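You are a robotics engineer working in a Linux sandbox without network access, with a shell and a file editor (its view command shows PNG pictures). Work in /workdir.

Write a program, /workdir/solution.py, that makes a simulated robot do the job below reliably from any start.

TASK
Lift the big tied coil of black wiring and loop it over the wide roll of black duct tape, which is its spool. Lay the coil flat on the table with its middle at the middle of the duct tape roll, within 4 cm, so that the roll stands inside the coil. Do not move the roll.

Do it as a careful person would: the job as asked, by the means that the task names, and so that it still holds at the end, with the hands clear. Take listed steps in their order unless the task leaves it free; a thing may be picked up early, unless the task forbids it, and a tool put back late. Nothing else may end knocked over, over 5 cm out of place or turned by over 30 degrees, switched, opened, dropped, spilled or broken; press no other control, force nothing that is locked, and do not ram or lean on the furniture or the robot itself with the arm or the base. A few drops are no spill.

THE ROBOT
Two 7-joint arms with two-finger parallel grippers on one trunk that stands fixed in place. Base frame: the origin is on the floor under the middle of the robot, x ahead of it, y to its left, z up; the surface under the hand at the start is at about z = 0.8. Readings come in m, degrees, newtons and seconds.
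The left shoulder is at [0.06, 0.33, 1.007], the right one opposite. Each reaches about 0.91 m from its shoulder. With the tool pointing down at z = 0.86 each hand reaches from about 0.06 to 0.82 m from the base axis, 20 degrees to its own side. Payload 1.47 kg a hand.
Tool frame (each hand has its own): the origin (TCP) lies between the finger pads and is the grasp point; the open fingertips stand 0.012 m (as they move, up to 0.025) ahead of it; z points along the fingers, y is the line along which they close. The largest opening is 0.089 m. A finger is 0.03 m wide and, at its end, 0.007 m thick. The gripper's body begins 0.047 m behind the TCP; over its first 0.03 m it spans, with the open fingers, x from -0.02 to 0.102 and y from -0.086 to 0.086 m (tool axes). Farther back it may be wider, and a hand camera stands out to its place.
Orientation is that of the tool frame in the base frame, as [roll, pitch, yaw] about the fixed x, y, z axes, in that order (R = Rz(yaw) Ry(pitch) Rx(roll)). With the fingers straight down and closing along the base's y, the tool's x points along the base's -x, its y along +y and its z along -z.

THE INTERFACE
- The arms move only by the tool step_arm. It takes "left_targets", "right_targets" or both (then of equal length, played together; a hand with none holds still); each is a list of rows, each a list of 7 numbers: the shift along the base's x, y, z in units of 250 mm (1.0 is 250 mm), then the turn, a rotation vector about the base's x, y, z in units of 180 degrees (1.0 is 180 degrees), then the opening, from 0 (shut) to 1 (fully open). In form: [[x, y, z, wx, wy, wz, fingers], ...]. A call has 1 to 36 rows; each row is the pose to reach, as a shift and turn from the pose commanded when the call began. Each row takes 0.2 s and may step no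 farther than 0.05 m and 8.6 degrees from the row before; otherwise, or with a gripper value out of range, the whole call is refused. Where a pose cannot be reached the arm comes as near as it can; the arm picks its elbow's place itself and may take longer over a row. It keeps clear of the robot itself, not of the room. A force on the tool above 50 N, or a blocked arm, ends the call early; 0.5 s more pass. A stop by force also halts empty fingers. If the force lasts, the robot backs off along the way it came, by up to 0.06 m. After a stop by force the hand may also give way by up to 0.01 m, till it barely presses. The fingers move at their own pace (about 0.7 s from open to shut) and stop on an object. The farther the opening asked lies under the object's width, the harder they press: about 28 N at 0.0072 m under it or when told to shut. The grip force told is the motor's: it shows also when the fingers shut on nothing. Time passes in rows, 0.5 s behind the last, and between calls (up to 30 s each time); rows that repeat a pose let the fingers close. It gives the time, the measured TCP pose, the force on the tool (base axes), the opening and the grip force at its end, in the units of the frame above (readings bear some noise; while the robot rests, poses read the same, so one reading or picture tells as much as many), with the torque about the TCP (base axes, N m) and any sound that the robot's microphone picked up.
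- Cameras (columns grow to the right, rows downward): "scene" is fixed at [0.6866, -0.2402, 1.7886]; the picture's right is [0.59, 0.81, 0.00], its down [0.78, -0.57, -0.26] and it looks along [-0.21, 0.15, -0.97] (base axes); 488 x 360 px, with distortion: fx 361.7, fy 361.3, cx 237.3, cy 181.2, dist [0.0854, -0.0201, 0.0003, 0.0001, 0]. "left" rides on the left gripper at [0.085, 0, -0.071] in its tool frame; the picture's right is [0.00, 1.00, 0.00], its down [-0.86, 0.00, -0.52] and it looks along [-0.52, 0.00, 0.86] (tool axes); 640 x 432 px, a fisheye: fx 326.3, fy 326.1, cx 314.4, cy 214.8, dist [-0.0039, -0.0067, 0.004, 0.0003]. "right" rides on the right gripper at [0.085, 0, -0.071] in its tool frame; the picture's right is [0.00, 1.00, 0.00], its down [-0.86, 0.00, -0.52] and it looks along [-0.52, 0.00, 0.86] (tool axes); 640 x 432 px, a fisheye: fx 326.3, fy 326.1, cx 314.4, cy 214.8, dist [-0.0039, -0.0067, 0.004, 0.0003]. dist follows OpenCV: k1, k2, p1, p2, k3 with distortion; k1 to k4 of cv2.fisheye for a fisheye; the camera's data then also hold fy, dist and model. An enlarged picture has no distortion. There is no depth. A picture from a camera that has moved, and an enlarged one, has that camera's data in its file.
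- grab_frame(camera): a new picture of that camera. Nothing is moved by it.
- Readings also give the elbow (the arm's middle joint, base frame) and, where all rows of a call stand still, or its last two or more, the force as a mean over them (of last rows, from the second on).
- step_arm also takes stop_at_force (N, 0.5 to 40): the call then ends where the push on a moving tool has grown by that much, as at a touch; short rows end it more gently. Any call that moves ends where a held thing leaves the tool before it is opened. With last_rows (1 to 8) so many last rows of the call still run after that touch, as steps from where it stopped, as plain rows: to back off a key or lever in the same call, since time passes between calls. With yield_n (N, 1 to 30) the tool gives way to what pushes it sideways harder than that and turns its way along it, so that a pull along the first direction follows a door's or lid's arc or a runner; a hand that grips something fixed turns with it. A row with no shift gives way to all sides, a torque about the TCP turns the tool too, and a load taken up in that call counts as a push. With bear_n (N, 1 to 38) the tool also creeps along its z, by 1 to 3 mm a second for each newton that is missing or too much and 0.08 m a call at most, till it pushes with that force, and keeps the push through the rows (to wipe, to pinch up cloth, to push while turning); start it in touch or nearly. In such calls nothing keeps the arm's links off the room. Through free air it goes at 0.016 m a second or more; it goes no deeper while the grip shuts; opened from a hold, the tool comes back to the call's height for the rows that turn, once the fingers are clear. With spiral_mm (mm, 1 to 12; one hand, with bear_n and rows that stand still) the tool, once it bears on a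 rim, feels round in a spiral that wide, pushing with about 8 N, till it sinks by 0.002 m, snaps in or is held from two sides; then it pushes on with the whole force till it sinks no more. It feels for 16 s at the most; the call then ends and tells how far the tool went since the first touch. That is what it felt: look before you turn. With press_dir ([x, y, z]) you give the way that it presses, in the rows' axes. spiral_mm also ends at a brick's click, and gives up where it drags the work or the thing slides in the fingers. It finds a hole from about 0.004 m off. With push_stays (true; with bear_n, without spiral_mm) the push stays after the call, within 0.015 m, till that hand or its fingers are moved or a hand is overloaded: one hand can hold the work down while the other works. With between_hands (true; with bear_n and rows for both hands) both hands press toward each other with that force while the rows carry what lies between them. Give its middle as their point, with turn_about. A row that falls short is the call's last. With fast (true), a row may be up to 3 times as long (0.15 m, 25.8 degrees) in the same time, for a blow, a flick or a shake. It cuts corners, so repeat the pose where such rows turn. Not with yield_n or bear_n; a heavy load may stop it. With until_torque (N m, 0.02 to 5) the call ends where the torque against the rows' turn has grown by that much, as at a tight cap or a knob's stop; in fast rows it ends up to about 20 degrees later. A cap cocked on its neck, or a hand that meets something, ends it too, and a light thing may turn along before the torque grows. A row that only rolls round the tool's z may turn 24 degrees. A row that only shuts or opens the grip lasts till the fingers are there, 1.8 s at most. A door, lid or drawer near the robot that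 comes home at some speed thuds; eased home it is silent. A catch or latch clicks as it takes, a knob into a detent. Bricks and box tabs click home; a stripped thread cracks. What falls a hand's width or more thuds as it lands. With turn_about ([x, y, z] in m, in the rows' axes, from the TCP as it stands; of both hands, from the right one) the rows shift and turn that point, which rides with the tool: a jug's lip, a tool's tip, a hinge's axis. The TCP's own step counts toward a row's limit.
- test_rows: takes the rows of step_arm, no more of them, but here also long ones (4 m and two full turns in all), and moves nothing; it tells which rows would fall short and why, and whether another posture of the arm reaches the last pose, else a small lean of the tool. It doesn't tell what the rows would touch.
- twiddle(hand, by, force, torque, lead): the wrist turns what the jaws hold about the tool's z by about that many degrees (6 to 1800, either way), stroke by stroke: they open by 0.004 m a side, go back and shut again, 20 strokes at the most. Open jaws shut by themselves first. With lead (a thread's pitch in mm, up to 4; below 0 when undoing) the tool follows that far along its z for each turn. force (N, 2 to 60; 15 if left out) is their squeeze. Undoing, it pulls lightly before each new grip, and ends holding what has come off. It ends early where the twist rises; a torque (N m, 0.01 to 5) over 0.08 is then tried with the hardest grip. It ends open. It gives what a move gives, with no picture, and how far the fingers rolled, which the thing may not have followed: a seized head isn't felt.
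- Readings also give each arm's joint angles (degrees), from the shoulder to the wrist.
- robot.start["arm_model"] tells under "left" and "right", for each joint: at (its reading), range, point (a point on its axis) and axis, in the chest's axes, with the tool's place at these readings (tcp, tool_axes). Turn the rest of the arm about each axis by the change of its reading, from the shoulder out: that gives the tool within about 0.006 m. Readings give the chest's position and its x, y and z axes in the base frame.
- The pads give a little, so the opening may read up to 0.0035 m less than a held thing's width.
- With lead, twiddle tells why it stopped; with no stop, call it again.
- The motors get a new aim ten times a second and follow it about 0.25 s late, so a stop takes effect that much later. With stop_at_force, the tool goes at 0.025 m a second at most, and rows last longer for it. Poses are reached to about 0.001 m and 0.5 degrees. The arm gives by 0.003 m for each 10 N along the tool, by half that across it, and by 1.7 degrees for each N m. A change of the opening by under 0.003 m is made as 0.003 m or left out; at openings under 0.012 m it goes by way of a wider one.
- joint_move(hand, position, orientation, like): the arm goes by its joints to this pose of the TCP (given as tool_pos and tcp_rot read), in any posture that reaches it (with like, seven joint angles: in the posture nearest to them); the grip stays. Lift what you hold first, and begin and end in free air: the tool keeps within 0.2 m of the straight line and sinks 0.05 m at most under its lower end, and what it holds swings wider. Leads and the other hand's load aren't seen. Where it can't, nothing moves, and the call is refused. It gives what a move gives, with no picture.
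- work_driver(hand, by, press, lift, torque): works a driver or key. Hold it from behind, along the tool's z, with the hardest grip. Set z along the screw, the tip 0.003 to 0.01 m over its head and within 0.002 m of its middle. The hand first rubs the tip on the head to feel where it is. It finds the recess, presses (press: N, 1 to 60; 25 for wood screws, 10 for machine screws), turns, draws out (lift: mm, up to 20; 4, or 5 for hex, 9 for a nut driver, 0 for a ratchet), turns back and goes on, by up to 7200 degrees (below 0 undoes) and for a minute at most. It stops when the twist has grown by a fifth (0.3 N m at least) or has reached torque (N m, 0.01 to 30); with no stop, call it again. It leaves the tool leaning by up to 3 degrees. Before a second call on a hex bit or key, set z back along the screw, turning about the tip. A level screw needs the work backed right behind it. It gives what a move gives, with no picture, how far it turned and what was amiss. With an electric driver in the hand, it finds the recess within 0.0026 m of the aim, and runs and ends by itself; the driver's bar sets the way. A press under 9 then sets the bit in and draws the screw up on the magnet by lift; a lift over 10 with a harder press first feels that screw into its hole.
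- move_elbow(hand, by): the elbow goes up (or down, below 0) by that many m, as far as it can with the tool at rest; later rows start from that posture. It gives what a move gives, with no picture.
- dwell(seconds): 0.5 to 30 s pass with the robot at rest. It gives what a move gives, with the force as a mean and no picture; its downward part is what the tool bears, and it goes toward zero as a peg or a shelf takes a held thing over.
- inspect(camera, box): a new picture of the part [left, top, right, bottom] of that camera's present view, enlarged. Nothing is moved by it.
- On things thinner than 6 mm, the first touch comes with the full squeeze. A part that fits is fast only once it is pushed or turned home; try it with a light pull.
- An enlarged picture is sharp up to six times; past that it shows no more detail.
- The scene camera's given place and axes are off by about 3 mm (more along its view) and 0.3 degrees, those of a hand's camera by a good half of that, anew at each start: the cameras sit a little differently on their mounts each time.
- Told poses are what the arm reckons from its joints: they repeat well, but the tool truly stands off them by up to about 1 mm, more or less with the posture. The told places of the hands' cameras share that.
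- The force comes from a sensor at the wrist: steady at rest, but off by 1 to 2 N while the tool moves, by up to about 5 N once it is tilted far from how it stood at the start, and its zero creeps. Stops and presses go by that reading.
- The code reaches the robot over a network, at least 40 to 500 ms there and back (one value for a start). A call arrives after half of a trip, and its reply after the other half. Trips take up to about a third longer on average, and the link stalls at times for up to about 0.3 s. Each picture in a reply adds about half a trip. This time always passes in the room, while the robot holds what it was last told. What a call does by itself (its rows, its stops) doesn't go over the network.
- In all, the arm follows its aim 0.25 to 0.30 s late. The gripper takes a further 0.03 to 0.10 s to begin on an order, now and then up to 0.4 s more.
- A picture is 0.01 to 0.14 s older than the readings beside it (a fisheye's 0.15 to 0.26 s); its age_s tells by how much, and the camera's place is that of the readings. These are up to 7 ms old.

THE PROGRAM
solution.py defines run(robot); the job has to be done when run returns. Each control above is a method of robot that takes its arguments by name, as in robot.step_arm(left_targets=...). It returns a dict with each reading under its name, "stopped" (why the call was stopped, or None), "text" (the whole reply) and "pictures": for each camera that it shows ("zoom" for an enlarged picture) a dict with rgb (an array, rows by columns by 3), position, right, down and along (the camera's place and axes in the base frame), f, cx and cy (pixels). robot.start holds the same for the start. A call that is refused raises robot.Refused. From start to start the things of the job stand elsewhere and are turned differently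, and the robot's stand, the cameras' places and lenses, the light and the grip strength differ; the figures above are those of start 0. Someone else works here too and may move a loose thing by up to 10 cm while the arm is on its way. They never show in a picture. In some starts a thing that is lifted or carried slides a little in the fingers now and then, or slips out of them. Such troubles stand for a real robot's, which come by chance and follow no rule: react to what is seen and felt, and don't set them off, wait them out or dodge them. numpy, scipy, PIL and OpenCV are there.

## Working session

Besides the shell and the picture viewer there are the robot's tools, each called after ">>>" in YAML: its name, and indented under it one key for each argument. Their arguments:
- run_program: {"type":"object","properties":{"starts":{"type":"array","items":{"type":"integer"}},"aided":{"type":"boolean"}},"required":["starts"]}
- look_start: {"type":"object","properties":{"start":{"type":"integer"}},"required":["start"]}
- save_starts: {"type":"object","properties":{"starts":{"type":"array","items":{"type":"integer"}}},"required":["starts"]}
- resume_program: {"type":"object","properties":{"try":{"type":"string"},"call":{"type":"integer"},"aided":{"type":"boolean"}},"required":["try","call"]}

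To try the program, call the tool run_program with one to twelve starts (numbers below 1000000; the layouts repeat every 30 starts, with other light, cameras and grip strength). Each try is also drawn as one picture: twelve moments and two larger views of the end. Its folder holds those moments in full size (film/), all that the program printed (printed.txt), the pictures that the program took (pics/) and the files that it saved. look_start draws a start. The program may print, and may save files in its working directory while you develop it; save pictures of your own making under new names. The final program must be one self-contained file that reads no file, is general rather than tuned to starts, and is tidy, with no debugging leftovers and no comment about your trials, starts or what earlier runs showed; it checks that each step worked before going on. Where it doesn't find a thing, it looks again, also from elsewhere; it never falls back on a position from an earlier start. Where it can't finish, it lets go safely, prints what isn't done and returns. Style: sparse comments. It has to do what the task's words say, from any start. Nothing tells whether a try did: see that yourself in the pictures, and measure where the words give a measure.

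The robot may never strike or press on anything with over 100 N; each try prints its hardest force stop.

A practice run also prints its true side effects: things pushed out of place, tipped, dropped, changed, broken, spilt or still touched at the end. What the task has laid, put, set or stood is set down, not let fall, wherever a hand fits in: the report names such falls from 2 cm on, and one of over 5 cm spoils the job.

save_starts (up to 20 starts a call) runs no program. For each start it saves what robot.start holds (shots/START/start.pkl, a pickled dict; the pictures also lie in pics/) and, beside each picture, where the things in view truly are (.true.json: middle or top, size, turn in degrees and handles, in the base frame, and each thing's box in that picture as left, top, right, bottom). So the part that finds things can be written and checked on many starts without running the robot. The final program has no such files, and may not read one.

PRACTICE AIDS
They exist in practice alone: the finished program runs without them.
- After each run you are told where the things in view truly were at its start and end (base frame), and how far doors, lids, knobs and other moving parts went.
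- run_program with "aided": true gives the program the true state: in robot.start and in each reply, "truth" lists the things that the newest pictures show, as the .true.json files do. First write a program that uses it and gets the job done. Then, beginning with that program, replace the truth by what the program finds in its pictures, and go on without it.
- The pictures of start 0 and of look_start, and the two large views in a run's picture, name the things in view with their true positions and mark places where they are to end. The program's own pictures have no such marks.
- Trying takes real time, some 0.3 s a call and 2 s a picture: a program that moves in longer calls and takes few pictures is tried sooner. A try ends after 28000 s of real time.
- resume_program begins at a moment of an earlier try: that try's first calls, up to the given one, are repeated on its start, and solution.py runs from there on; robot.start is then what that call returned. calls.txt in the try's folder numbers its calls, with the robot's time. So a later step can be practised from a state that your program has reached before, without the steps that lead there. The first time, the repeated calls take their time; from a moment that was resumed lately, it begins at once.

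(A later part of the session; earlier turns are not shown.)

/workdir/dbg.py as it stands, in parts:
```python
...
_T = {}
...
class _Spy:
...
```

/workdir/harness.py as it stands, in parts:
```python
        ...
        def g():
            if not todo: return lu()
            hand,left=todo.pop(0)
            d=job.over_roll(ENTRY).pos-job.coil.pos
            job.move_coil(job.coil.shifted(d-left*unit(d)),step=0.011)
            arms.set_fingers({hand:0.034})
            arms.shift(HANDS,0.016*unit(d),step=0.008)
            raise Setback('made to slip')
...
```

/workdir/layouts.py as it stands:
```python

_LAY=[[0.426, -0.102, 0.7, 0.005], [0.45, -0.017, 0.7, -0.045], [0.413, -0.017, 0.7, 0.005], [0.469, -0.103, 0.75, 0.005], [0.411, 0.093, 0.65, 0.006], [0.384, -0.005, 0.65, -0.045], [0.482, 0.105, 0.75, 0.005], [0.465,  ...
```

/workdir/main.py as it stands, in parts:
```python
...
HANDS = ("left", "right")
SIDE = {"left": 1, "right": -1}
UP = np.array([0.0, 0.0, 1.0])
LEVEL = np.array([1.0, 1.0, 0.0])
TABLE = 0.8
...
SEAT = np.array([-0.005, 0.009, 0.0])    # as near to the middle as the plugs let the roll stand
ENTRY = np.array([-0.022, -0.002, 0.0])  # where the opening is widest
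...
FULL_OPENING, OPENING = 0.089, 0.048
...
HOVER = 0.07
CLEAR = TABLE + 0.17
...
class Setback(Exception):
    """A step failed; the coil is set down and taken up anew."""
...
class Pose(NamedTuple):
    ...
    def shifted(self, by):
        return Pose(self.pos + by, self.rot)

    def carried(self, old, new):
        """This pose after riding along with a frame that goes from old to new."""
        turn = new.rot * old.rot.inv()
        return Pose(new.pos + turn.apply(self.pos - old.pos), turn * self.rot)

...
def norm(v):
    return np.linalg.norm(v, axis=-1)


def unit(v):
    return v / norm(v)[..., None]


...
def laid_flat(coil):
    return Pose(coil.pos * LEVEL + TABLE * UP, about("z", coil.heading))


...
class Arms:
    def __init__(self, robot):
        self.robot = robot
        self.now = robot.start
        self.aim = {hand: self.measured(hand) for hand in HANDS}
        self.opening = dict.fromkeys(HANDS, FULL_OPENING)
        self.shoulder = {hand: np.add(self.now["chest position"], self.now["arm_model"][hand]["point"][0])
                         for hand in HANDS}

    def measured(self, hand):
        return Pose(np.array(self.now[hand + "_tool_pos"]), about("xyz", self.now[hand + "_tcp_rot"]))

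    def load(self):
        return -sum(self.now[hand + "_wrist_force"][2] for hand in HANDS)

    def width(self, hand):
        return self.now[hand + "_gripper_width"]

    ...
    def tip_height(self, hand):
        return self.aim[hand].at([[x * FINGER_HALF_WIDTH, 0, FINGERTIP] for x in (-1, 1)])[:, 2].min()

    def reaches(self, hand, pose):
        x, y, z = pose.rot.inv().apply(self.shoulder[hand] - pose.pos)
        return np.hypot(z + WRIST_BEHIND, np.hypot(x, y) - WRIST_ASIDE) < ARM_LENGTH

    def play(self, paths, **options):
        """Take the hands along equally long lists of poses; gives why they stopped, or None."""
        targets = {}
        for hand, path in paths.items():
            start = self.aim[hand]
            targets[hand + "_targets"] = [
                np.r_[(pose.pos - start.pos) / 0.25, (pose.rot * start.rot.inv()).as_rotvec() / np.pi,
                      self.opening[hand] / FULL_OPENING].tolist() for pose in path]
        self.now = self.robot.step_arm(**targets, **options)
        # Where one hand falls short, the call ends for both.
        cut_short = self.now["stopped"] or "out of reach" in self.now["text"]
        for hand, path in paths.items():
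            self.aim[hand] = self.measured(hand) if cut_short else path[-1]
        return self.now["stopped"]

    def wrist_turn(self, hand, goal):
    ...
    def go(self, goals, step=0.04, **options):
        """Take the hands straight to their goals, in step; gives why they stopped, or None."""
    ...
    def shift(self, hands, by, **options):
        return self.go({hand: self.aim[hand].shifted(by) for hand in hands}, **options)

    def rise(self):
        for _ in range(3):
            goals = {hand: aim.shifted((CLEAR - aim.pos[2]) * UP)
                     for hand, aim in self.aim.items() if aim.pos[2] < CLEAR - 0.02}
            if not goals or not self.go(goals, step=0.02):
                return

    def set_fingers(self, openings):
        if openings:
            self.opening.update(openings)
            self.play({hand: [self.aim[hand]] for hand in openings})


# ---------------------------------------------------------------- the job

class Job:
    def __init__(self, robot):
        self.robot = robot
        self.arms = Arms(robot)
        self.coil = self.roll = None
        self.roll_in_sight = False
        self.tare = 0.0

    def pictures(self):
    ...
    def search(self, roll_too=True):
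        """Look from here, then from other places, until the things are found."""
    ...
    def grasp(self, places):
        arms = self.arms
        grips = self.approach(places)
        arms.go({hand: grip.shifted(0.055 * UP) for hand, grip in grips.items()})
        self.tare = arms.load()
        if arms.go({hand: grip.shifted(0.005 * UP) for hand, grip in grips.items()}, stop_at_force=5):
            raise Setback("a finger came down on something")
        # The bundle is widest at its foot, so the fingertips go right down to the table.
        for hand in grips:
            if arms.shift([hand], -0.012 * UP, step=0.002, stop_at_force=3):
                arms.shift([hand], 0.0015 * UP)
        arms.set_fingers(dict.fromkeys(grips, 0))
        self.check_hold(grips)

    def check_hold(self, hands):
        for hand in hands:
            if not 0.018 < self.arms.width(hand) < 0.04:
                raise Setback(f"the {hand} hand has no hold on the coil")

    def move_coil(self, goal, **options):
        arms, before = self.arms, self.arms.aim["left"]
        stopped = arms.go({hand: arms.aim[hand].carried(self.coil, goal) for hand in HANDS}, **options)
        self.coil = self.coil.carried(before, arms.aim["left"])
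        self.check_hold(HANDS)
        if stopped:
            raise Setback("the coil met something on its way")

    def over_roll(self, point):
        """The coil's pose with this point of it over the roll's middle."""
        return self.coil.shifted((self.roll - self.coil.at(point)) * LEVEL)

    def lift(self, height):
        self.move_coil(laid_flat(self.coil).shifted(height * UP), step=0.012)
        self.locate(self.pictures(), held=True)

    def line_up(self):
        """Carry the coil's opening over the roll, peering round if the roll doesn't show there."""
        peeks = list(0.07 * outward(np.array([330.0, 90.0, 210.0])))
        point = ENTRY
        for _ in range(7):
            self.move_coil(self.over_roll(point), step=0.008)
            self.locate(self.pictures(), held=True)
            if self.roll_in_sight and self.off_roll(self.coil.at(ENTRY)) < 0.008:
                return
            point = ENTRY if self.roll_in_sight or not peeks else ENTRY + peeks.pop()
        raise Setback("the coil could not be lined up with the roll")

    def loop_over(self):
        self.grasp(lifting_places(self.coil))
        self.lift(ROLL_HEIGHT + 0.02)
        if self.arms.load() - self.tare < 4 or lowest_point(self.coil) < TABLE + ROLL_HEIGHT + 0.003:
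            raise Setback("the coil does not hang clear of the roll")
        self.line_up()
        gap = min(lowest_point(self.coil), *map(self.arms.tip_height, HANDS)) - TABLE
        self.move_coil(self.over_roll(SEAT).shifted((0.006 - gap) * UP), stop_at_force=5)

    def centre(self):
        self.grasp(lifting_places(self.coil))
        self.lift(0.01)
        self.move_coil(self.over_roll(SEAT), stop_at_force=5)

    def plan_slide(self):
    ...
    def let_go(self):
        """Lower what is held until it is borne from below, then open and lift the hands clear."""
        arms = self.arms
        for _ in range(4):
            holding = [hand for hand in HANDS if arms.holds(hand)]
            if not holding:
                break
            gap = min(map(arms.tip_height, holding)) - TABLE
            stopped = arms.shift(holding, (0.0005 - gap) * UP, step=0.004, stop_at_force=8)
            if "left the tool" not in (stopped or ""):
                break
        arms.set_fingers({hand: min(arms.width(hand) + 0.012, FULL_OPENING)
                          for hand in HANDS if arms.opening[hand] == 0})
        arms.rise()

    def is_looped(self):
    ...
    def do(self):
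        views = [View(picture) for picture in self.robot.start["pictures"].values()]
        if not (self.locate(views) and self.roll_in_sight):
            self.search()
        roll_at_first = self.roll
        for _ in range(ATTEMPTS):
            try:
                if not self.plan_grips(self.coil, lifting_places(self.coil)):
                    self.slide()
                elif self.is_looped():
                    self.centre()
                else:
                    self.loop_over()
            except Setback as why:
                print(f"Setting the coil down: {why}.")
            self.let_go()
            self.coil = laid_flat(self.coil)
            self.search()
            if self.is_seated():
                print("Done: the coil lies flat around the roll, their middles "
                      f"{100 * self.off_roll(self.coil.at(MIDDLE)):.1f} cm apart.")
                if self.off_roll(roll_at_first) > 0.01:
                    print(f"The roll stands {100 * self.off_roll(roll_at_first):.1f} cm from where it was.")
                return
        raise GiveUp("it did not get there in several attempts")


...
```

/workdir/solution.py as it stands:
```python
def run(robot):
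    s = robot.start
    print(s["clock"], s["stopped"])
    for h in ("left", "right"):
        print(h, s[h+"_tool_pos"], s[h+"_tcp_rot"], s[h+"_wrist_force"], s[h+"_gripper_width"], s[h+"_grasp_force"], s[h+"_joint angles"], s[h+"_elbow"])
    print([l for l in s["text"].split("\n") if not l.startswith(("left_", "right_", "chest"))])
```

>>> resume_program:
  try: "024_start60198"
  call: 41
  aided: true

```text
start 60198: the program ran to its end; ended at 71 s after 0 calls; force stops 0; side effects: loom is still touched; picture: runs/025_start60198/film.png
truly, at the start (base frame, m): wiring loom middle [0.7, 0.005, 0.818], turned -90.0 degrees; table edge strip top [0.37, -0.35, 0.8], turned -90.0 degrees; duct tape middle [0.417, -0.15, 0.824], turned -90.0 degrees; crocodile clip middle [0.635, -0.223, 0.804], turned -90.0 degrees; clip jaw lever middle [0.635, -0.21, 0.804], turned to -0.0 degrees (shut 0.0, open 26.0); two-clip lead middle [0.654, -0.323, 0.802]; two-clip lead middle [0.661, -0.325, 0.803]; clip jaw lever middle [0.67, -0.204, 0.804], turned to -0.0 degrees (shut 0.0, open 26.0); crocodile clip middle [0.676, -0.213, 0.804], turned -90.0 degrees; two-clip lead housing middle [0.651, -0.434, 0.808], turned -179.0 degrees; A15 big round plug middle [0.694, -0.236, 0.809], turned 5.0 degrees; A15 unit injector lead middle [0.695, -0.329, 0.804]; A14 big round plug middle [0.72, -0.239, 0.809], turned -1.0 degrees; A15 lead housing middle [0.687, -0.428, 0.808], turned -180.0 degrees; A14 unit pump lead middle [0.727, -0.328, 0.804]; sensor lead housing middle [0.743, -0.254, 0.807], turned -4.0 degrees
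truly, at the end (base frame, m): wiring loom middle [0.705, 0.012, 0.849], turned -93.0 degrees; table edge strip top [0.37, -0.35, 0.8], turned -90.0 degrees; A11 pale grey plug middle [0.797, -0.229, 0.807], turned 29.0 degrees; A12 grey plug middle [0.768, -0.243, 0.807], turned 20.0 degrees; A14 big round plug middle [0.72, -0.239, 0.809], turned -1.0 degrees; A10 orange-sealed plug middle [0.82, -0.235, 0.806], turned 21.0 degrees; clip jaw lever middle [0.67, -0.204, 0.804], turned to -0.0 degrees (shut 0.0, open 26.0); sensor lead housing middle [0.743, -0.254, 0.807], turned -4.0 degrees; crocodile clip middle [0.676, -0.213, 0.804], turned -90.0 degrees; A15 big round plug middle [0.694, -0.236, 0.809], turned 5.0 degrees; A09 pale grey plug middle [0.879, -0.248, 0.807], turned 18.0 degrees; clip jaw lever middle [0.635, -0.21, 0.804], turned to -0.0 degrees (shut 0.0, open 26.0); dust cap middle [0.961, -0.061, 0.809], turned -84.0 degrees; crocodile clip middle [0.635, -0.223, 0.804], turned -90.0 degrees; dust cap middle [0.972, -0.086, 0.808], turned -93.0 degrees; A08 grey and violet plug middle [0.92, -0.245, 0.807], turned -8.0 degrees
truly, parts that move: clip jaw lever turns from 0 (shut) to 26 (open) degrees: -0 at the start, -0 to -0 on the way, -0 at the end; clip jaw lever turns from 0 (shut) to 26 (open) degrees: -0 at the start, -0 to -0 on the way, -0 at the end
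70.9 stopped in row 6 (right hand): the held thing left the tool; the commanded pose is now the measured one
left [0.6072, 0.1253, 0.8923] [-179.8, 0.1, 35.0] [-0.5, 0.6, -4.1] 0.0256 27.5 [32.8, 26.6, -14.8, 94.8, 7.6, 59.8, 50.6] [0.216, 0.2461, 1.246]
right [0.7774, -0.1011, 0.8957] [179.9, -13.9, 44.2] [-0.1, 0.0, -0.6] 0.0 22.2 [23.8, 58.4, -18.9, 45.4, 24.7, 66.6, -36.5] [0.3191, -0.2339, 1.118]
['clock: 70.9', "left joints allow a turn about the tool's z of: [240.0, -150.0]", "right joints allow a turn about the tool's z of: [220.0, -150.0]", 'stopped in row 6 (right hand): the held thing left the tool; the commanded pose is now the measured one']
```

>>> resume_program:
  try: "024_start60198"
  call: 45
  aided: true

```text
start 60198: the program ran to its end; ended at 81 s after 0 calls; force stops 0; side effects: none; picture: runs/026_start60198/film.png
truly, at the start (base frame, m): wiring loom middle [0.7, 0.005, 0.818], turned -90.0 degrees; table edge strip top [0.37, -0.35, 0.8], turned -90.0 degrees; duct tape middle [0.417, -0.15, 0.824], turned -90.0 degrees; crocodile clip middle [0.635, -0.223, 0.804], turned -90.0 degrees; clip jaw lever middle [0.635, -0.21, 0.804], turned to -0.0 degrees (shut 0.0, open 26.0); two-clip lead middle [0.654, -0.323, 0.802]; two-clip lead middle [0.661, -0.325, 0.803]; clip jaw lever middle [0.67, -0.204, 0.804], turned to -0.0 degrees (shut 0.0, open 26.0); crocodile clip middle [0.676, -0.213, 0.804], turned -90.0 degrees; two-clip lead housing middle [0.651, -0.434, 0.808], turned -179.0 degrees; A15 big round plug middle [0.694, -0.236, 0.809], turned 5.0 degrees; A15 unit injector lead middle [0.695, -0.329, 0.804]; A14 big round plug middle [0.72, -0.239, 0.809], turned -1.0 degrees; A15 lead housing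 middle [0.687, -0.428, 0.808], turned -180.0 degrees; A14 unit pump lead middle [0.727, -0.328, 0.804]; sensor lead housing middle [0.743, -0.254, 0.807], turned -4.0 degrees
truly, at the end (base frame, m): wiring loom middle [0.706, 0.011, 0.818], turned -93.0 degrees; A11 pale grey plug middle [0.797, -0.229, 0.807], turned 29.0 degrees; A12 grey plug middle [0.768, -0.243, 0.807], turned 20.0 degrees; A14 big round plug middle [0.72, -0.239, 0.809], turned -1.0 degrees; A10 orange-sealed plug middle [0.82, -0.235, 0.806], turned 21.0 degrees; sensor lead housing middle [0.743, -0.254, 0.807], turned -4.0 degrees; clip jaw lever middle [0.67, -0.204, 0.804], turned to -0.0 degrees (shut 0.0, open 26.0); A15 big round plug middle [0.694, -0.236, 0.809], turned 5.0 degrees; crocodile clip middle [0.676, -0.213, 0.804], turned -90.0 degrees; A09 pale grey plug middle [0.879, -0.248, 0.807], turned 18.0 degrees; clip jaw lever middle [0.635, -0.21, 0.804], turned to -0.0 degrees (shut 0.0, open 26.0); dust cap middle [0.961, -0.061, 0.809], turned -84.0 degrees; crocodile clip middle [0.635, -0.223, 0.804], turned -90.0 degrees; dust cap middle [0.972, -0.086, 0.808], turned -93.0 degrees; A08 grey and violet plug middle [0.92, -0.245, 0.807], turned -8.0 degrees; unlabelled mini plug middle [0.941, -0.241, 0.803], turned 8.0 degrees
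truly, parts that move: clip jaw lever turns from 0 (shut) to 26 (open) degrees: -0 at the start, -0 to -0 on the way, -0 at the end; clip jaw lever turns from 0 (shut) to 26 (open) degrees: -0 at the start, -0 to -0 on the way, -0 at the end
81.4 None
left [0.6073, 0.1258, 0.9709] [179.7, 0.1, 35.0] [0.0, -0.3, 0.2] 0.0388 0.1 [32.2, 22.6, -14.7, 87.5, 6.2, 70.5, 51.6] [0.202, 0.2561, 1.258]
right [0.7749, -0.1019, 0.9701] [179.7, -14.5, 44.1] [0.4, -0.1, -0.8] 0.012 0.1 [5.7, 69.3, 64.5, 21.3, -54.8, 86.7, -18.7] [0.3361, -0.2549, 1.089]
['clock: 81.4', "left joints allow a turn about the tool's z of: [240.0, -130.0]", "right joints allow a turn about the tool's z of: [0.0, 0.0]"]
```

>>> resume_program:
  try: "024_start60198"
  call: 111
  aided: true

```text
start 60198: the program ran to its end; ended at 177 s after 0 calls; force stops 0; side effects: none; picture: runs/027_start60198/film.png
truly, at the start (base frame, m): wiring loom middle [0.7, 0.005, 0.818], turned -90.0 degrees; table edge strip top [0.37, -0.35, 0.8], turned -90.0 degrees; duct tape middle [0.417, -0.15, 0.824], turned -90.0 degrees; crocodile clip middle [0.635, -0.223, 0.804], turned -90.0 degrees; clip jaw lever middle [0.635, -0.21, 0.804], turned to -0.0 degrees (shut 0.0, open 26.0); two-clip lead middle [0.654, -0.323, 0.802]; two-clip lead middle [0.661, -0.325, 0.803]; clip jaw lever middle [0.67, -0.204, 0.804], turned to -0.0 degrees (shut 0.0, open 26.0); crocodile clip middle [0.676, -0.213, 0.804], turned -90.0 degrees; two-clip lead housing middle [0.651, -0.434, 0.808], turned -179.0 degrees; A15 big round plug middle [0.694, -0.236, 0.809], turned 5.0 degrees; A15 unit injector lead middle [0.695, -0.329, 0.804]; A14 big round plug middle [0.72, -0.239, 0.809],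 turned -1.0 degrees; A15 lead housing middle [0.687, -0.428, 0.808], turned -180.0 degrees; A14 unit pump lead middle [0.727, -0.328, 0.804]; sensor lead housing middle [0.743, -0.254, 0.807], turned -4.0 degrees
truly, at the end (base frame, m): wiring loom middle [0.696, 0.053, 0.818], turned -92.0 degrees; table edge strip top [0.37, -0.35, 0.8], turned -90.0 degrees; duct tape middle [0.417, -0.15, 0.824], turned -90.0 degrees; two-clip lead housing middle [0.651, -0.434, 0.808], turned -179.0 degrees; two-clip lead middle [0.654, -0.323, 0.802]; two-clip lead middle [0.661, -0.325, 0.803]; crocodile clip middle [0.635, -0.223, 0.804], turned -90.0 degrees; clip jaw lever middle [0.635, -0.21, 0.804], turned to -0.0 degrees (shut 0.0, open 26.0); A15 lead housing middle [0.687, -0.428, 0.808], turned -180.0 degrees; A15 unit injector lead middle [0.695, -0.329, 0.804]; clip jaw lever middle [0.67, -0.204, 0.804], turned to -0.0 degrees (shut 0.0, open 26.0); crocodile clip middle [0.676, -0.213, 0.804], turned -90.0 degrees; A15 big round plug middle [0.694, -0.236, 0.809], turned 5.0 degrees; A14 lead housing middle [0.727, -0.426, 0.808], turned 172.0 degrees; A14 unit pump lead middle [0.727, -0.328, 0.804]
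truly, parts that move: clip jaw lever turns from 0 (shut) to 26 (open) degrees: -0 at the start, -0 to -0 on the way, -0 at the end; clip jaw lever turns from 0 (shut) to 26 (open) degrees: -0 at the start, -0 to -0 on the way, -0 at the end
176.5 None
left [0.3182, 0.0762, 0.9818] [173.2, -40.4, -50.6] [-0.6, -0.1, 0.4] 0.0 19.7 [35.2, -47.3, 7.7, 167.4, 43.5, 26.1, -44.6] [-0.091, 0.4281, 1.244]
right [0.3179, -0.3767, 0.9706] [-179.4, -38.4, 68.5] [0.2, 0.8, -1.0] 0.0 22.3 [-145.0, 83.9, 119.1, 154.3, -28.5, 75.7, -58.4] [-0.1499, -0.5329, 1.063]
['clock: 176.5', "left joints allow a turn about the tool's z of: [210.0, -240.0]", "right joints allow a turn about the tool's z of: [270.0, -140.0]"]
```

```bash
cd /workdir && cp main.py solution.py && python3 - <<'EOF'
from PIL import Image, ImageDraw
d='runs/024_start60198/pics/'
ns=[113,164,171,176,182]
W,H=400,270
im=Image.new('RGB',(W*3,H*len(ns)))
for r,n in enumerate(ns):
    for c,(k,cam) in enumerate(((n-1,'scene'),(n,'left'),(n+1,'right'))):
        p=Image.open(f'{d}{k:03d}_{cam}.png').resize((W,H)); ImageDraw.Draw(p).text((4,4),f'{k} {cam}',fill='yellow'); im.paste(p,(c*W,r*H))
im.save('m_60198.png')
EOF
```

```text
(no output)
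```

View /workdir/m_60198.png

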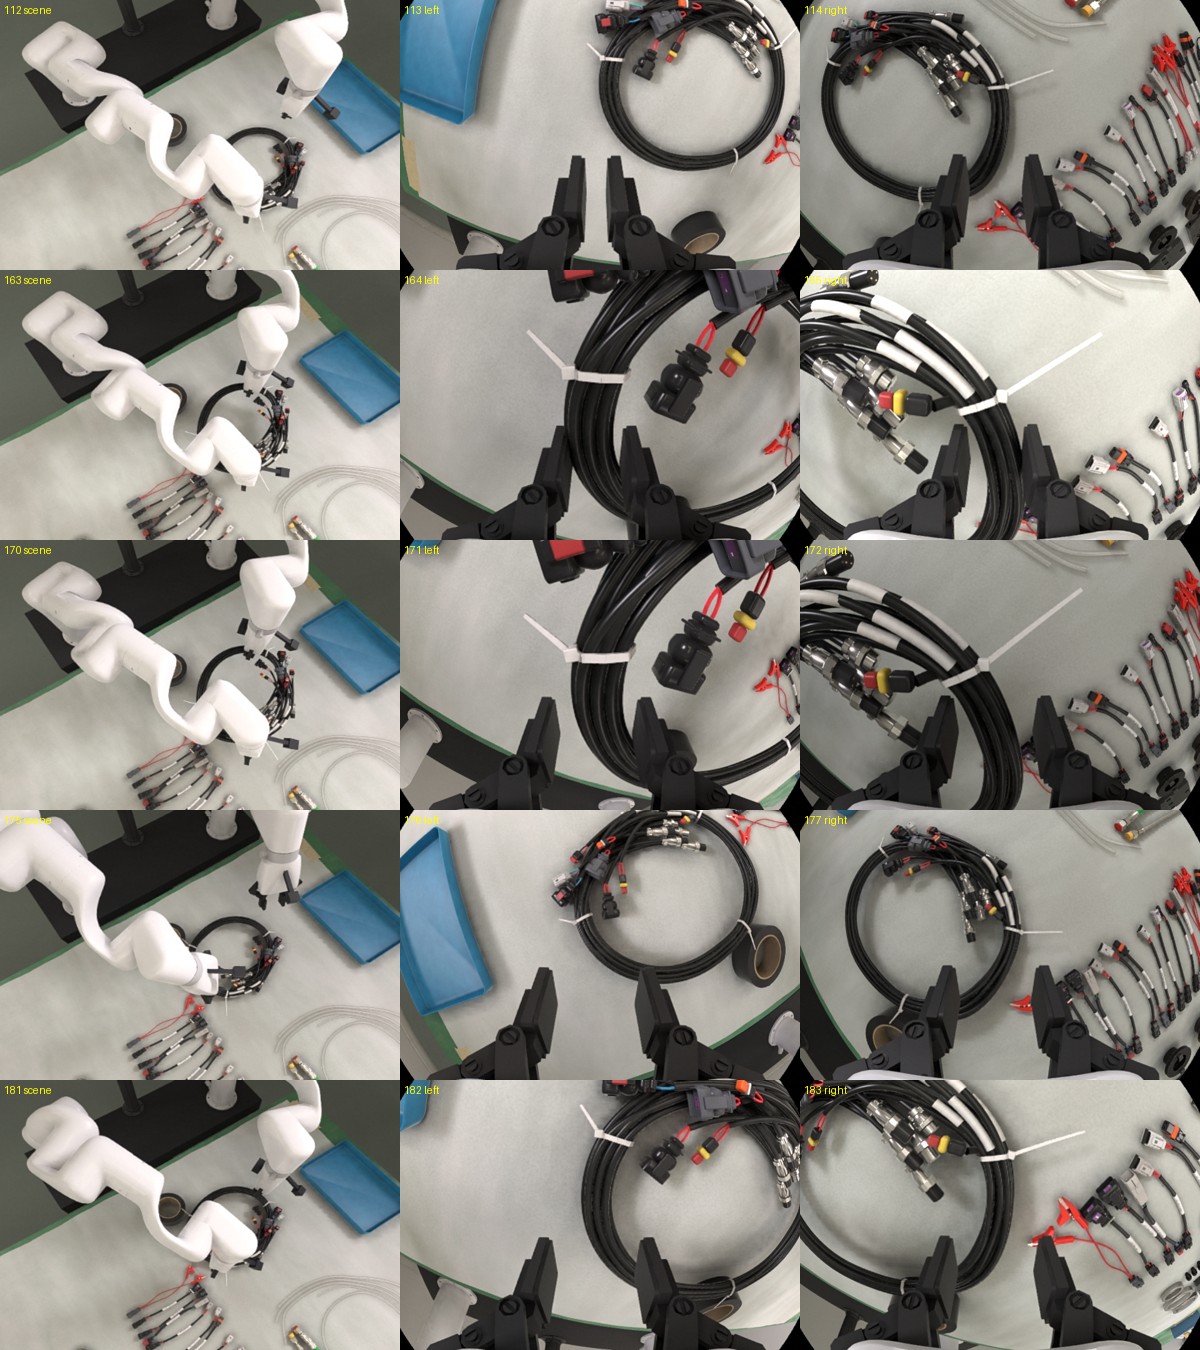

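```bash
cd /workdir && python3 - <<'EOF'
import glob,re
for f in sorted(glob.glob('runs/01[1-46]_*/log.txt')):
    L=[l for l in open(f) if l.startswith('#')]
    out=[];prev=None
    for l in L:
        w=[float(x) for x in re.findall(r' w([\d.]+)',l)]; g=[float(x) for x in re.findall(r' g(-?\d+)',l)]
        m=re.search(r'T\[(\S+) (\S+) (\S+)\] y(\S+) t(\S+) R\[(\S+) (\S+)\]',l)
        if not m: continue
        held=all(x>10 for x in g) and all(x>15 for x in w)
        if held and not (prev and prev[0]): out.append(f"| grasp tilt{m[5]} w{w[0]:.0f},{w[1]:.0f}"); k=0; r0=(float(m[6]),float(m[7]))
        elif prev and prev[0]:
            k+=1
            if not held and any(x>10 and y<15 for x,y in zip(g,w)): out.append(f"LOST@{k}")
        prev=(held,)
    print(f.split('/')[1],' '.join(out))
EOF
cat harness.py | head -60; cat scen.py | head -20
```

```text
011_start0 | grasp tilt0 w89,89 | grasp tilt0 w48,47
011_start1 | grasp tilt0 w89,89
011_start3 | grasp tilt0 w89,89 | grasp tilt0 w48,48
011_start5 | grasp tilt0 w89,89
012_start10 | grasp tilt0 w89,89
012_start11 | grasp tilt0 w89,89
012_start12 | grasp tilt0 w89,89
012_start13 | grasp tilt0 w89,89
012_start14 | grasp tilt0 w89,89 | grasp tilt0 w48,48 | grasp tilt11 w48,48 | grasp tilt11 w47,48 | grasp tilt11 w48,48 | grasp tilt0 w48,48 | grasp tilt0 w48,48
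012_start2 | grasp tilt0 w89,89
012_start4 | grasp tilt0 w89,89 | grasp tilt0 w48,48
012_start6 | grasp tilt0 w89,89
012_start8 | grasp tilt0 w89,89
012_start9 | grasp tilt0 w89,89
013_start15 | grasp tilt0 w89,89
013_start16 | grasp tilt0 w89,89
013_start18 | grasp tilt0 w89,89
013_start19 | grasp tilt0 w89,89
013_start21 | grasp tilt0 w89,89
013_start7 | grasp tilt0 w89,89 | grasp tilt0 w48,48
014_start20 | grasp tilt0 w24,26 | grasp tilt14 w23,26 LOST@3 | grasp tilt0 w24,26
014_start23 | grasp tilt0 w24,26
014_start24 | grasp tilt0 w26,26 LOST@2 | grasp tilt0 w26,24 LOST@1 | grasp tilt0 w26,24 LOST@1 | grasp tilt0 w26,24 LOST@1 | grasp tilt0 w26,24
014_start7 | grasp tilt0 w23,26 | grasp tilt11 w23,26 LOST@1 | grasp tilt11 w23,26
016_start127 | grasp tilt0 w23,26
016_start144 | grasp tilt0 w26,26 LOST@3

def _layout():
    v=np.array(_T['duct tape']['centre'][:2]+_T['wiring loom']['centre'][:2])
    return int(np.argmin(norm(np.array(_LAY)-v)))
def run(robot):
    robot=_Spy(robot); job=Job(robot); arms=job.arms
    kind,*arg=SCEN[_layout()]; print('SCENARIO',kind,arg)
    loc=job.locate; cnt=[0]
    if kind=='push':   # really put the coil elsewhere first
        job.locate([View(p) for p in robot.start['pictures'].values()])
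        ps=job.plan_slide; job.plan_slide=lambda:(arg[0],float(arg[1]),np.array(arg[2]))
        job.slide(); job.let_go(); job.plan_slide=ps
        arms.go({h:overhead(h,0.45,0.2,20) for h in HANDS}); _log('---- set up')
        job.coil=None; robot.start=dict(robot.start,pictures={c:robot.grab_frame(camera=c)['pictures'][c] for c in('scene',*HANDS)})
    if kind=='coil':   # belief about the coil is stale after look number arg[0]
        def f(views,held=False):
            ok=loc(views,held)
            if cnt[0]<=arg[0]: job.coil=job.coil.shifted(np.array(arg[1]))
            cnt[0]+=1; return ok
        job.locate=f
    if kind=='roll':
        def f(views,held=False):
            ok=loc(views,held)
            if cnt[0]<=arg[0] and job.roll_in_sight: job.roll=job.roll+arg[1]
            cnt[0]+=1; return ok
        job.locate=f
    if kind=='drop':   # open one hand after so much of the carry, going on for two more rows
        lu=job.line_up; todo=list(arg)
        def g():
            if not todo: return lu()
            hand,left=todo.pop(0)
            d=job.over_roll(ENTRY).pos-job.coil.pos
            job.move_coil(job.coil.shifted(d-left*unit(d)),step=0.011)
            arms.set_fingers({hand:0.034})
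            arms.shift(HANDS,0.016*unit(d),step=0.008)
            raise Setback('made to slip')
        job.line_up=g
    try: job.do(); print('done')
    except GiveUp as e: print('GIVEUP',e); job.let_go()
SCEN={7:('drop',('left',0.07)), 20:('drop',('right',0.12),('left',0.0)), 23:('roll',2,[0.09,0.04,0]), 27:('push','left',171,[0.0,-0.0,0]),
 24:('roll',2,[0.0,0.1,0]), 17:('push','left',171,[-0.04,0.005,0])}
```

```bash
cd /workdir && cat > probe.py <<'EOF'
import numpy as np
H=("left","right")
def show(tag,s):
    print(tag, s["clock"], (s["stopped"] or "")[:60], *[(s[h+"_tool_pos"], s[h+"_wrist_force"], s[h+"_gripper_width"]) for h in H])
def rows(d,n,op=0,at=99): return [[*(np.array(d)*(i+1)/n/0.25),0,0,0,op if i>=at else 0] for i in range(n)]
def run(robot):
    s=robot.start
    if s["left_gripper_width"]<0.04:
        show('s',s)
        for F,d in((3,[-.1,-.05,0]),(2.5,[.1,.05,0]),(2,[-.1,-.05,0]),(1.5,[.1,.05,0])):
            show(F,robot.step_arm(left_targets=rows(d,4),right_targets=rows(d,4),stop_at_force=F))
        d=[-.03,.1,0]
        show('open',robot.step_arm(left_targets=rows(d,20,0.36,5),right_targets=rows(d,20),stop_at_force=3))
    else:
        d=[-.23,-.15,0]
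        print(s["right_joint angles"], s["right_elbow"], robot.test_rows(right_targets=rows(d,8,.5,0))["text"][:400])
        for h in H:
            try:
                o=robot.move_elbow(hand=h,by=0.3)
                print(o["clock"],o[h+"_joint angles"], o[h+"_elbow"], s[h+"_tool_pos"], o[h+"_tool_pos"],[l for l in o["text"].split("\n") if not l.startswith(("left_", "right_", "chest"))])
            except robot.Refused as e: print('refused',e)
        print(robot.test_rows(right_targets=rows(d,8,.5,0))["text"][:400])
EOF
cp probe.py solution.py
```

```text
(no output)
```

>>> resume_program:
  try: "023_start1262"
  call: 16
  aided: true

```text
start 1262: the program ran to its end; ended at 44 s after 5 calls; force stops 0; side effects: none; picture: runs/028_start1262/film.png
truly, at the start (base frame, m): wiring loom middle [0.7, 0.005, 0.818], turned -90.0 degrees; table edge strip top [0.37, -0.35, 0.8], turned -90.0 degrees; duct tape middle [0.413, -0.017, 0.824], turned -90.0 degrees; clip jaw lever middle [0.635, -0.21, 0.804], turned to -0.0 degrees (shut 0.0, open 26.0); crocodile clip middle [0.635, -0.223, 0.804], turned -90.0 degrees; clip jaw lever middle [0.67, -0.204, 0.804], turned to -0.0 degrees (shut 0.0, open 26.0); kit tray middle [0.69, 0.42, 0.817], turned -90.0 degrees; crocodile clip middle [0.676, -0.213, 0.804], turned -90.0 degrees
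truly, at the end (base frame, m): wiring loom middle [0.682, 0.023, 0.818], turned -92.0 degrees; table edge strip top [0.37, -0.35, 0.8], turned -90.0 degrees; A11 pale grey plug middle [0.797, -0.229, 0.807], turned 29.0 degrees; clip jaw lever middle [0.67, -0.204, 0.804], turned to -0.0 degrees (shut 0.0, open 26.0); A14 big round plug middle [0.72, -0.239, 0.809], turned -1.0 degrees; A12 grey plug middle [0.768, -0.243, 0.807], turned 20.0 degrees; crocodile clip middle [0.676, -0.213, 0.804], turned -90.0 degrees; A15 big round plug middle [0.694, -0.236, 0.809], turned 5.0 degrees; sensor lead housing middle [0.743, -0.254, 0.807], turned -4.0 degrees; A10 orange-sealed plug middle [0.82, -0.235, 0.806], turned 21.0 degrees; clip jaw lever middle [0.635, -0.21, 0.804], turned to -0.0 degrees (shut 0.0, open 26.0); crocodile clip middle [0.635, -0.223, 0.804], turned -90.0 degrees; A09 pale grey plug middle [0.879, -0.248, 0.807], turned 18.0 degrees; dust cap middle [0.961, -0.061, 0.809], turned -84.0 degrees; duct tape middle [0.413, -0.017, 0.824], turned -90.0 degrees; dust cap middle [0.972, -0.086, 0.808], turned -93.0 degrees
truly, parts that move: clip jaw lever turns from 0 (shut) to 26 (open) degrees: -0 at the start, -0 to -0 on the way, -0 at the end; clip jaw lever turns from 0 (shut) to 26 (open) degrees: -0 at the start, -0 to -0 on the way, -0 at the end
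s 27.5  ([0.596, 0.1173, 0.8923], [2.3, -2.0, -4.1], 0.0264) ([0.7774, -0.0974, 0.8954], [-2.3, 2.6, -3.5], 0.026)
3 32.8  ([0.4961, 0.0677, 0.8914], [1.9, -0.8, -3.4], 0.0264) ([0.6775, -0.1473, 0.8946], [-1.9, 1.8, -4.1], 0.026)
2.5 37.9 stopped in row 4 (right hand): the force on the tool changed ([0.5869, 0.1136, 0.8914], [1.5, -0.6, -3.8], 0.0264) ([0.7683, -0.1027, 0.8952], [-1.8, 1.9, -3.7], 0.0231)
2 40.1 stopped in row 2 (right hand): the force on the tool changed ([0.5613, 0.0999, 0.8917], [2.2, -1.4, -3.4], 0.0264) ([0.7427, -0.1155, 0.8954], [-1.4, 1.4, -4.2], 0.0228)
1.5 42.1 stopped in row 1 (left hand): the force on the tool changed  ([0.5774, 0.1083, 0.8916], [0.6, -0.4, -3.3], 0.0264) ([0.7596, -0.1068, 0.8949], [-0.8, 1.3, -4.5], 0.0228)
open 44.2 stopped in row 7 (left hand): the force on the tool changed  ([0.5707, 0.1327, 0.8924], [0.2, 0.4, 0.1], 0.0316) ([0.7525, -0.0833, 0.8967], [-0.1, 0.7, -0.2], 0.0216)
```

>>> resume_program:
  try: "024_start60198"
  call: 51
  aided: true

```text
start 60198: the program ran to its end; ended at 89 s after 4 calls; force stops 0; side effects: none; picture: runs/029_start60198/film.png
truly, at the start (base frame, m): wiring loom middle [0.7, 0.005, 0.818], turned -90.0 degrees; table edge strip top [0.37, -0.35, 0.8], turned -90.0 degrees; duct tape middle [0.417, -0.15, 0.824], turned -90.0 degrees; crocodile clip middle [0.635, -0.223, 0.804], turned -90.0 degrees; clip jaw lever middle [0.635, -0.21, 0.804], turned to -0.0 degrees (shut 0.0, open 26.0); two-clip lead middle [0.654, -0.323, 0.802]; two-clip lead middle [0.661, -0.325, 0.803]; clip jaw lever middle [0.67, -0.204, 0.804], turned to -0.0 degrees (shut 0.0, open 26.0); crocodile clip middle [0.676, -0.213, 0.804], turned -90.0 degrees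; two-clip lead housing middle [0.651, -0.434, 0.808], turned -179.0 degrees; A15 big round plug middle [0.694, -0.236, 0.809], turned 5.0 degrees; A15 unit injector lead middle [0.695, -0.329, 0.804]; A14 big round plug middle [0.72, -0.239, 0.809], turned -1.0 degrees; A15 lead housing middle [0.687, -0.428, 0.808], turned -180.0 degrees; A14 unit pump lead middle [0.727, -0.328, 0.804]; sensor lead housing middle [0.743, -0.254, 0.807], turned -4.0 degrees
truly, at the end (base frame, m): wiring loom middle [0.72, -0.023, 0.818], turned -94.0 degrees; table edge strip top [0.37, -0.35, 0.8], turned -90.0 degrees; A11 pale grey plug middle [0.797, -0.229, 0.807], turned 29.0 degrees; A12 grey plug middle [0.768, -0.243, 0.807], turned 20.0 degrees; A14 big round plug middle [0.721, -0.239, 0.809], turned 0.0 degrees; A10 orange-sealed plug middle [0.82, -0.235, 0.806], turned 21.0 degrees; sensor lead housing middle [0.743, -0.254, 0.807], turned -4.0 degrees; A15 big round plug middle [0.698, -0.236, 0.809], turned 4.0 degrees; A09 pale grey plug middle [0.879, -0.248, 0.807], turned 18.0 degrees; dust cap middle [0.961, -0.061, 0.809], turned -84.0 degrees; dust cap middle [0.972, -0.086, 0.808], turned -93.0 degrees; A08 grey and violet plug middle [0.92, -0.245, 0.807], turned -8.0 degrees; unlabelled mini plug middle [0.941, -0.241, 0.803], turned 8.0 degrees; 16 mm braided hose union middle [0.996, -0.087, 0.808], turned -93.0 degrees; clip jaw lever middle [0.616, -0.264, 0.804], turned to -0.0 degrees (shut 0.0, open 26.0); clip jaw lever middle [0.597, -0.247, 0.804], turned to -0.0 degrees (shut 0.0, open 26.0)
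truly, parts that move: clip jaw lever turns from 0 (shut) to 26 (open) degrees: -0 at the start, -0 to -0 on the way, -0 at the end; clip jaw lever turns from 0 (shut) to 26 (open) degrees: -0 at the start, -0 to -0 on the way, -0 at the end; clip jaw lever turns from 0 (shut) to 26 (open) degrees: -0 at the start, -0 to -0 on the way, -0 at the end; clip jaw lever turns from 0 (shut) to 26 (open) degrees: -0 at the start, -0 to -0 on the way, -0 at the end; clip jaw lever turns from 0 (shut) to 26 (open) degrees: -0 at the start, -0 to -0 on the way, -0 at the end
[11.4, 54.6, 10.1, 51.4, -1.6, 62.0, -26.7] [0.3222, -0.2679, 1.1349] every row is in reach
87.8 [31.9, 26.1, -13.7, 93.8, 6.7, 61.1, 51.0] [0.2151, 0.248, 1.2481] [0.6081, 0.1252, 0.9013] [0.6081, 0.1251, 0.9012] ['clock: 87.8', 'left hand out of reach, approached as far as the arm can: row 1']
88.8 [11.4, 54.6, 10.1, 51.4, -1.6, 62.0, -26.7] [0.3222, -0.2679, 1.1349] [0.7692, -0.0979, 0.8943] [0.7692, -0.0979, 0.8942] ['clock: 88.8', 'right hand out of reach, approached as far as the arm can: row 1']
every row is in reach
```

```bash
cd /workdir && python3 - <<'EOF'
s=open('main.py').read()
def rep(a,b):
    global s
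    assert s.count(a)==1,(s.count(a),a)
    s=s.replace(a,b)
rep('''        self.opening = dict.fromkeys(HANDS, FULL_OPENING)
''','''        self.opening = dict.fromkeys(HANDS, FULL_OPENING)
        self.tare = dict.fromkeys(HANDS, 0.0)
''')
rep('''    def load(self):
        return -sum(self.now[hand + "_wrist_force"][2] for hand in HANDS)
''','''    def zero_forces(self):
        self.tare = {hand: self.now[hand + "_wrist_force"] for hand in HANDS}

    def force(self, hand):
        return np.subtract(self.now[hand + "_wrist_force"], self.tare[hand])

    def load(self):
        return -sum(self.force(hand)[2] for hand in HANDS)

    def fell_short(self):
        return "out of reach" in self.now["text"]
''')
rep('''        cut_short = self.now["stopped"] or "out of reach" in self.now["text"]
        for hand, path in paths.items():
            self.aim[hand] = self.measured(hand) if cut_short else path[-1]
        return self.now["stopped"]
''','''        stopped = self.now["stopped"] or ("out of reach" if self.fell_short() else None)
        for hand, path in paths.items():
            self.aim[hand] = self.measured(hand) if stopped else path[-1]
        return stopped
''')
rep('''    def rise(self):
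        for _ in range(3):
            goals = {hand: aim.shifted((CLEAR - aim.pos[2]) * UP)
                     for hand, aim in self.aim.items() if aim.pos[2] < CLEAR - 0.02}
            if not goals or not self.go(goals, step=0.02):
                return
''','''    def rise(self):
        """Take the hands straight up, but not to full stretch, where an elbow may swing round."""
        for _ in range(3):
            goals = {}
            for hand, aim in self.aim.items():
                for by in np.arange(0.01, CLEAR - aim.pos[2], 0.005):
                    if self.tip_height(hand) + by < TABLE + HOVER or self.reaches(hand, aim.shifted(by * UP)):
                        goals[hand] = aim.shifted(by * UP)
            if not goals or not self.go(goals, step=0.02):
                return

    def raise_elbows(self):
        for hand in HANDS:
            self.now = self.robot.move_elbow(hand=hand, by=0.3)
            self.aim[hand] = self.measured(hand)
''')
rep('''        self.roll_in_sight = False
        self.tare = 0.0
''','''        self.roll_in_sight = False
''')
rep('''        self.tare = arms.load()
''','''        arms.zero_forces()
''')
rep('''"a finger came down on something"''','''"the fingers did not get down astride the bundle"''')
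rep('''    def move_coil(self, goal, **options):
        arms, before = self.arms, self.arms.aim["left"]
        stopped = arms.go({hand: arms.aim[hand].carried(self.coil, goal) for hand in HANDS}, **options)
        self.coil = self.coil.carried(before, arms.aim["left"])
        self.check_hold(HANDS)
        if stopped:
            raise Setback("the coil met something on its way")
''','''    def move_coil(self, goal, **options):
        """Move the held coil toward goal; tells whether it got there."""
        arms, before = self.arms, self.arms.aim["left"]
        stopped = arms.go({hand: arms.aim[hand].carried(self.coil, goal) for hand in HANDS}, **options)
        self.coil = self.coil.carried(before, arms.aim["left"])
        self.check_hold(HANDS)
        if arms.fell_short():
            raise Setback("an arm could not follow")
        return not stopped

    def carry(self, goal):
        """Move it gently, halting to check the hold at every change of force."""
        for _ in range(5):
            if self.move_coil(goal, stop_at_force=3):
                return
        raise Setback("the coil met something on its way")
''')
rep('''        self.move_coil(laid_flat(self.coil).shifted(height * UP), step=0.012)
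''','''        if not self.move_coil(laid_flat(self.coil).shifted(height * UP), step=0.012):
            raise Setback("the coil did not come up freely")
''')
rep('''            self.move_coil(self.over_roll(point), step=0.008)
''','''            self.carry(self.over_roll(point))
''')
rep("self.arms.load() - self.tare < 4","self.arms.load() < 4")
rep('''        self.move_coil(self.over_roll(SEAT).shifted((0.006 - gap) * UP), stop_at_force=5)
''','''        self.carry(self.over_roll(SEAT).shifted((0.006 - gap) * UP))
''')
rep('''        self.move_coil(self.over_roll(SEAT), stop_at_force=5)
''','''        self.carry(self.over_roll(SEAT))
''')
rep('''        arms.set_fingers({hand: min(arms.width(hand) + 0.012, FULL_OPENING)
                          for hand in HANDS if arms.opening[hand] == 0})
        arms.rise()
''','''        caught = [hand for hand in HANDS if arms.opening[hand] == 0]
        for _ in range(4):
            arms.set_fingers({hand: min(arms.width(hand) + 0.012, FULL_OPENING) for hand in caught})
            caught = [hand for hand in caught if norm(arms.force(hand) * LEVEL) > 2]
        arms.rise()
''')
rep('''                print(f"Setting the coil down: {why}.")
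            self.let_go()
''','''                print(f"Setting the coil down: {why}.")
            cramped = self.arms.fell_short()
            self.let_go()
            if cramped:
                self.arms.raise_elbows()
''')
open('main.py','w').write(s)
EOF
awk 'length>110{print FNR": "length}' main.py
cat > harness2.py <<'EOF'

def _layout():
    v=np.array(_T['duct tape']['centre'][:2]+_T['wiring loom']['centre'][:2])
    return int(np.argmin(norm(np.array(_LAY)-v)))
SCEN={18:('elbow',), 2:('spread',0.006), 20:('drop','left',0.11), 23:('drop','left',0.09), 7:('drop','left',0.13), 1:('drop','right',0.1)}
def run(robot):
    robot=_Spy(robot); job=Job(robot); arms=job.arms
    kind,*arg=SCEN[_layout()]; print('SCENARIO',kind,arg); once=[1]
    if kind=='elbow':
        ap=job.approach
        def f(p):
            g=ap(p)
            if once:
                once.pop(); arms.now=robot.move_elbow(hand='right',by=-0.14); arms.aim['right']=arms.measured('right')
            print('elbow',arms.now['right_elbow'],arms.now['right_joint angles'])
            return g
        job.approach=f
    if kind=='spread':
        lu=job.line_up
        def f():
            if not once: return lu()
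            once.pop(); d=unit((arms.aim['left'].pos-arms.aim['right'].pos)*LEVEL)
            arms.shift(HANDS,-0.06*UP,step=0.008)
            arms.go({h:arms.aim[h].shifted(SIDE[h]*d*0.009) for h in HANDS},step=0.002)
            raise Setback('spread')
        job.line_up=f
    if kind=='drop':
        lu=job.line_up
        def f():
            if not once: return lu()
            once.pop(); d=job.over_roll(ENTRY).pos-job.coil.pos; d=unit(d)
            job.carry(job.coil.shifted(d*(arg[1]-0.03)))
            sa=robot.step_arm
            def g(**kw):
                del robot.step_arm
                for r in kw[arg[0]+'_targets'][6:]: r[6]=0.42
                return sa(**kw)
            robot.step_arm=g
            arms.shift(HANDS,d*0.08,step=0.005,stop_at_force=3); arms.opening[arg[0]]=0.038
            raise Setback('made to slip')
        job.line_up=f
    try: job.do()
    except GiveUp as e: print('GIVEUP',e); job.let_go()
EOF
cat main.py dbg.py layouts.py harness2.py > solution.py
```

```text
(no output)
```

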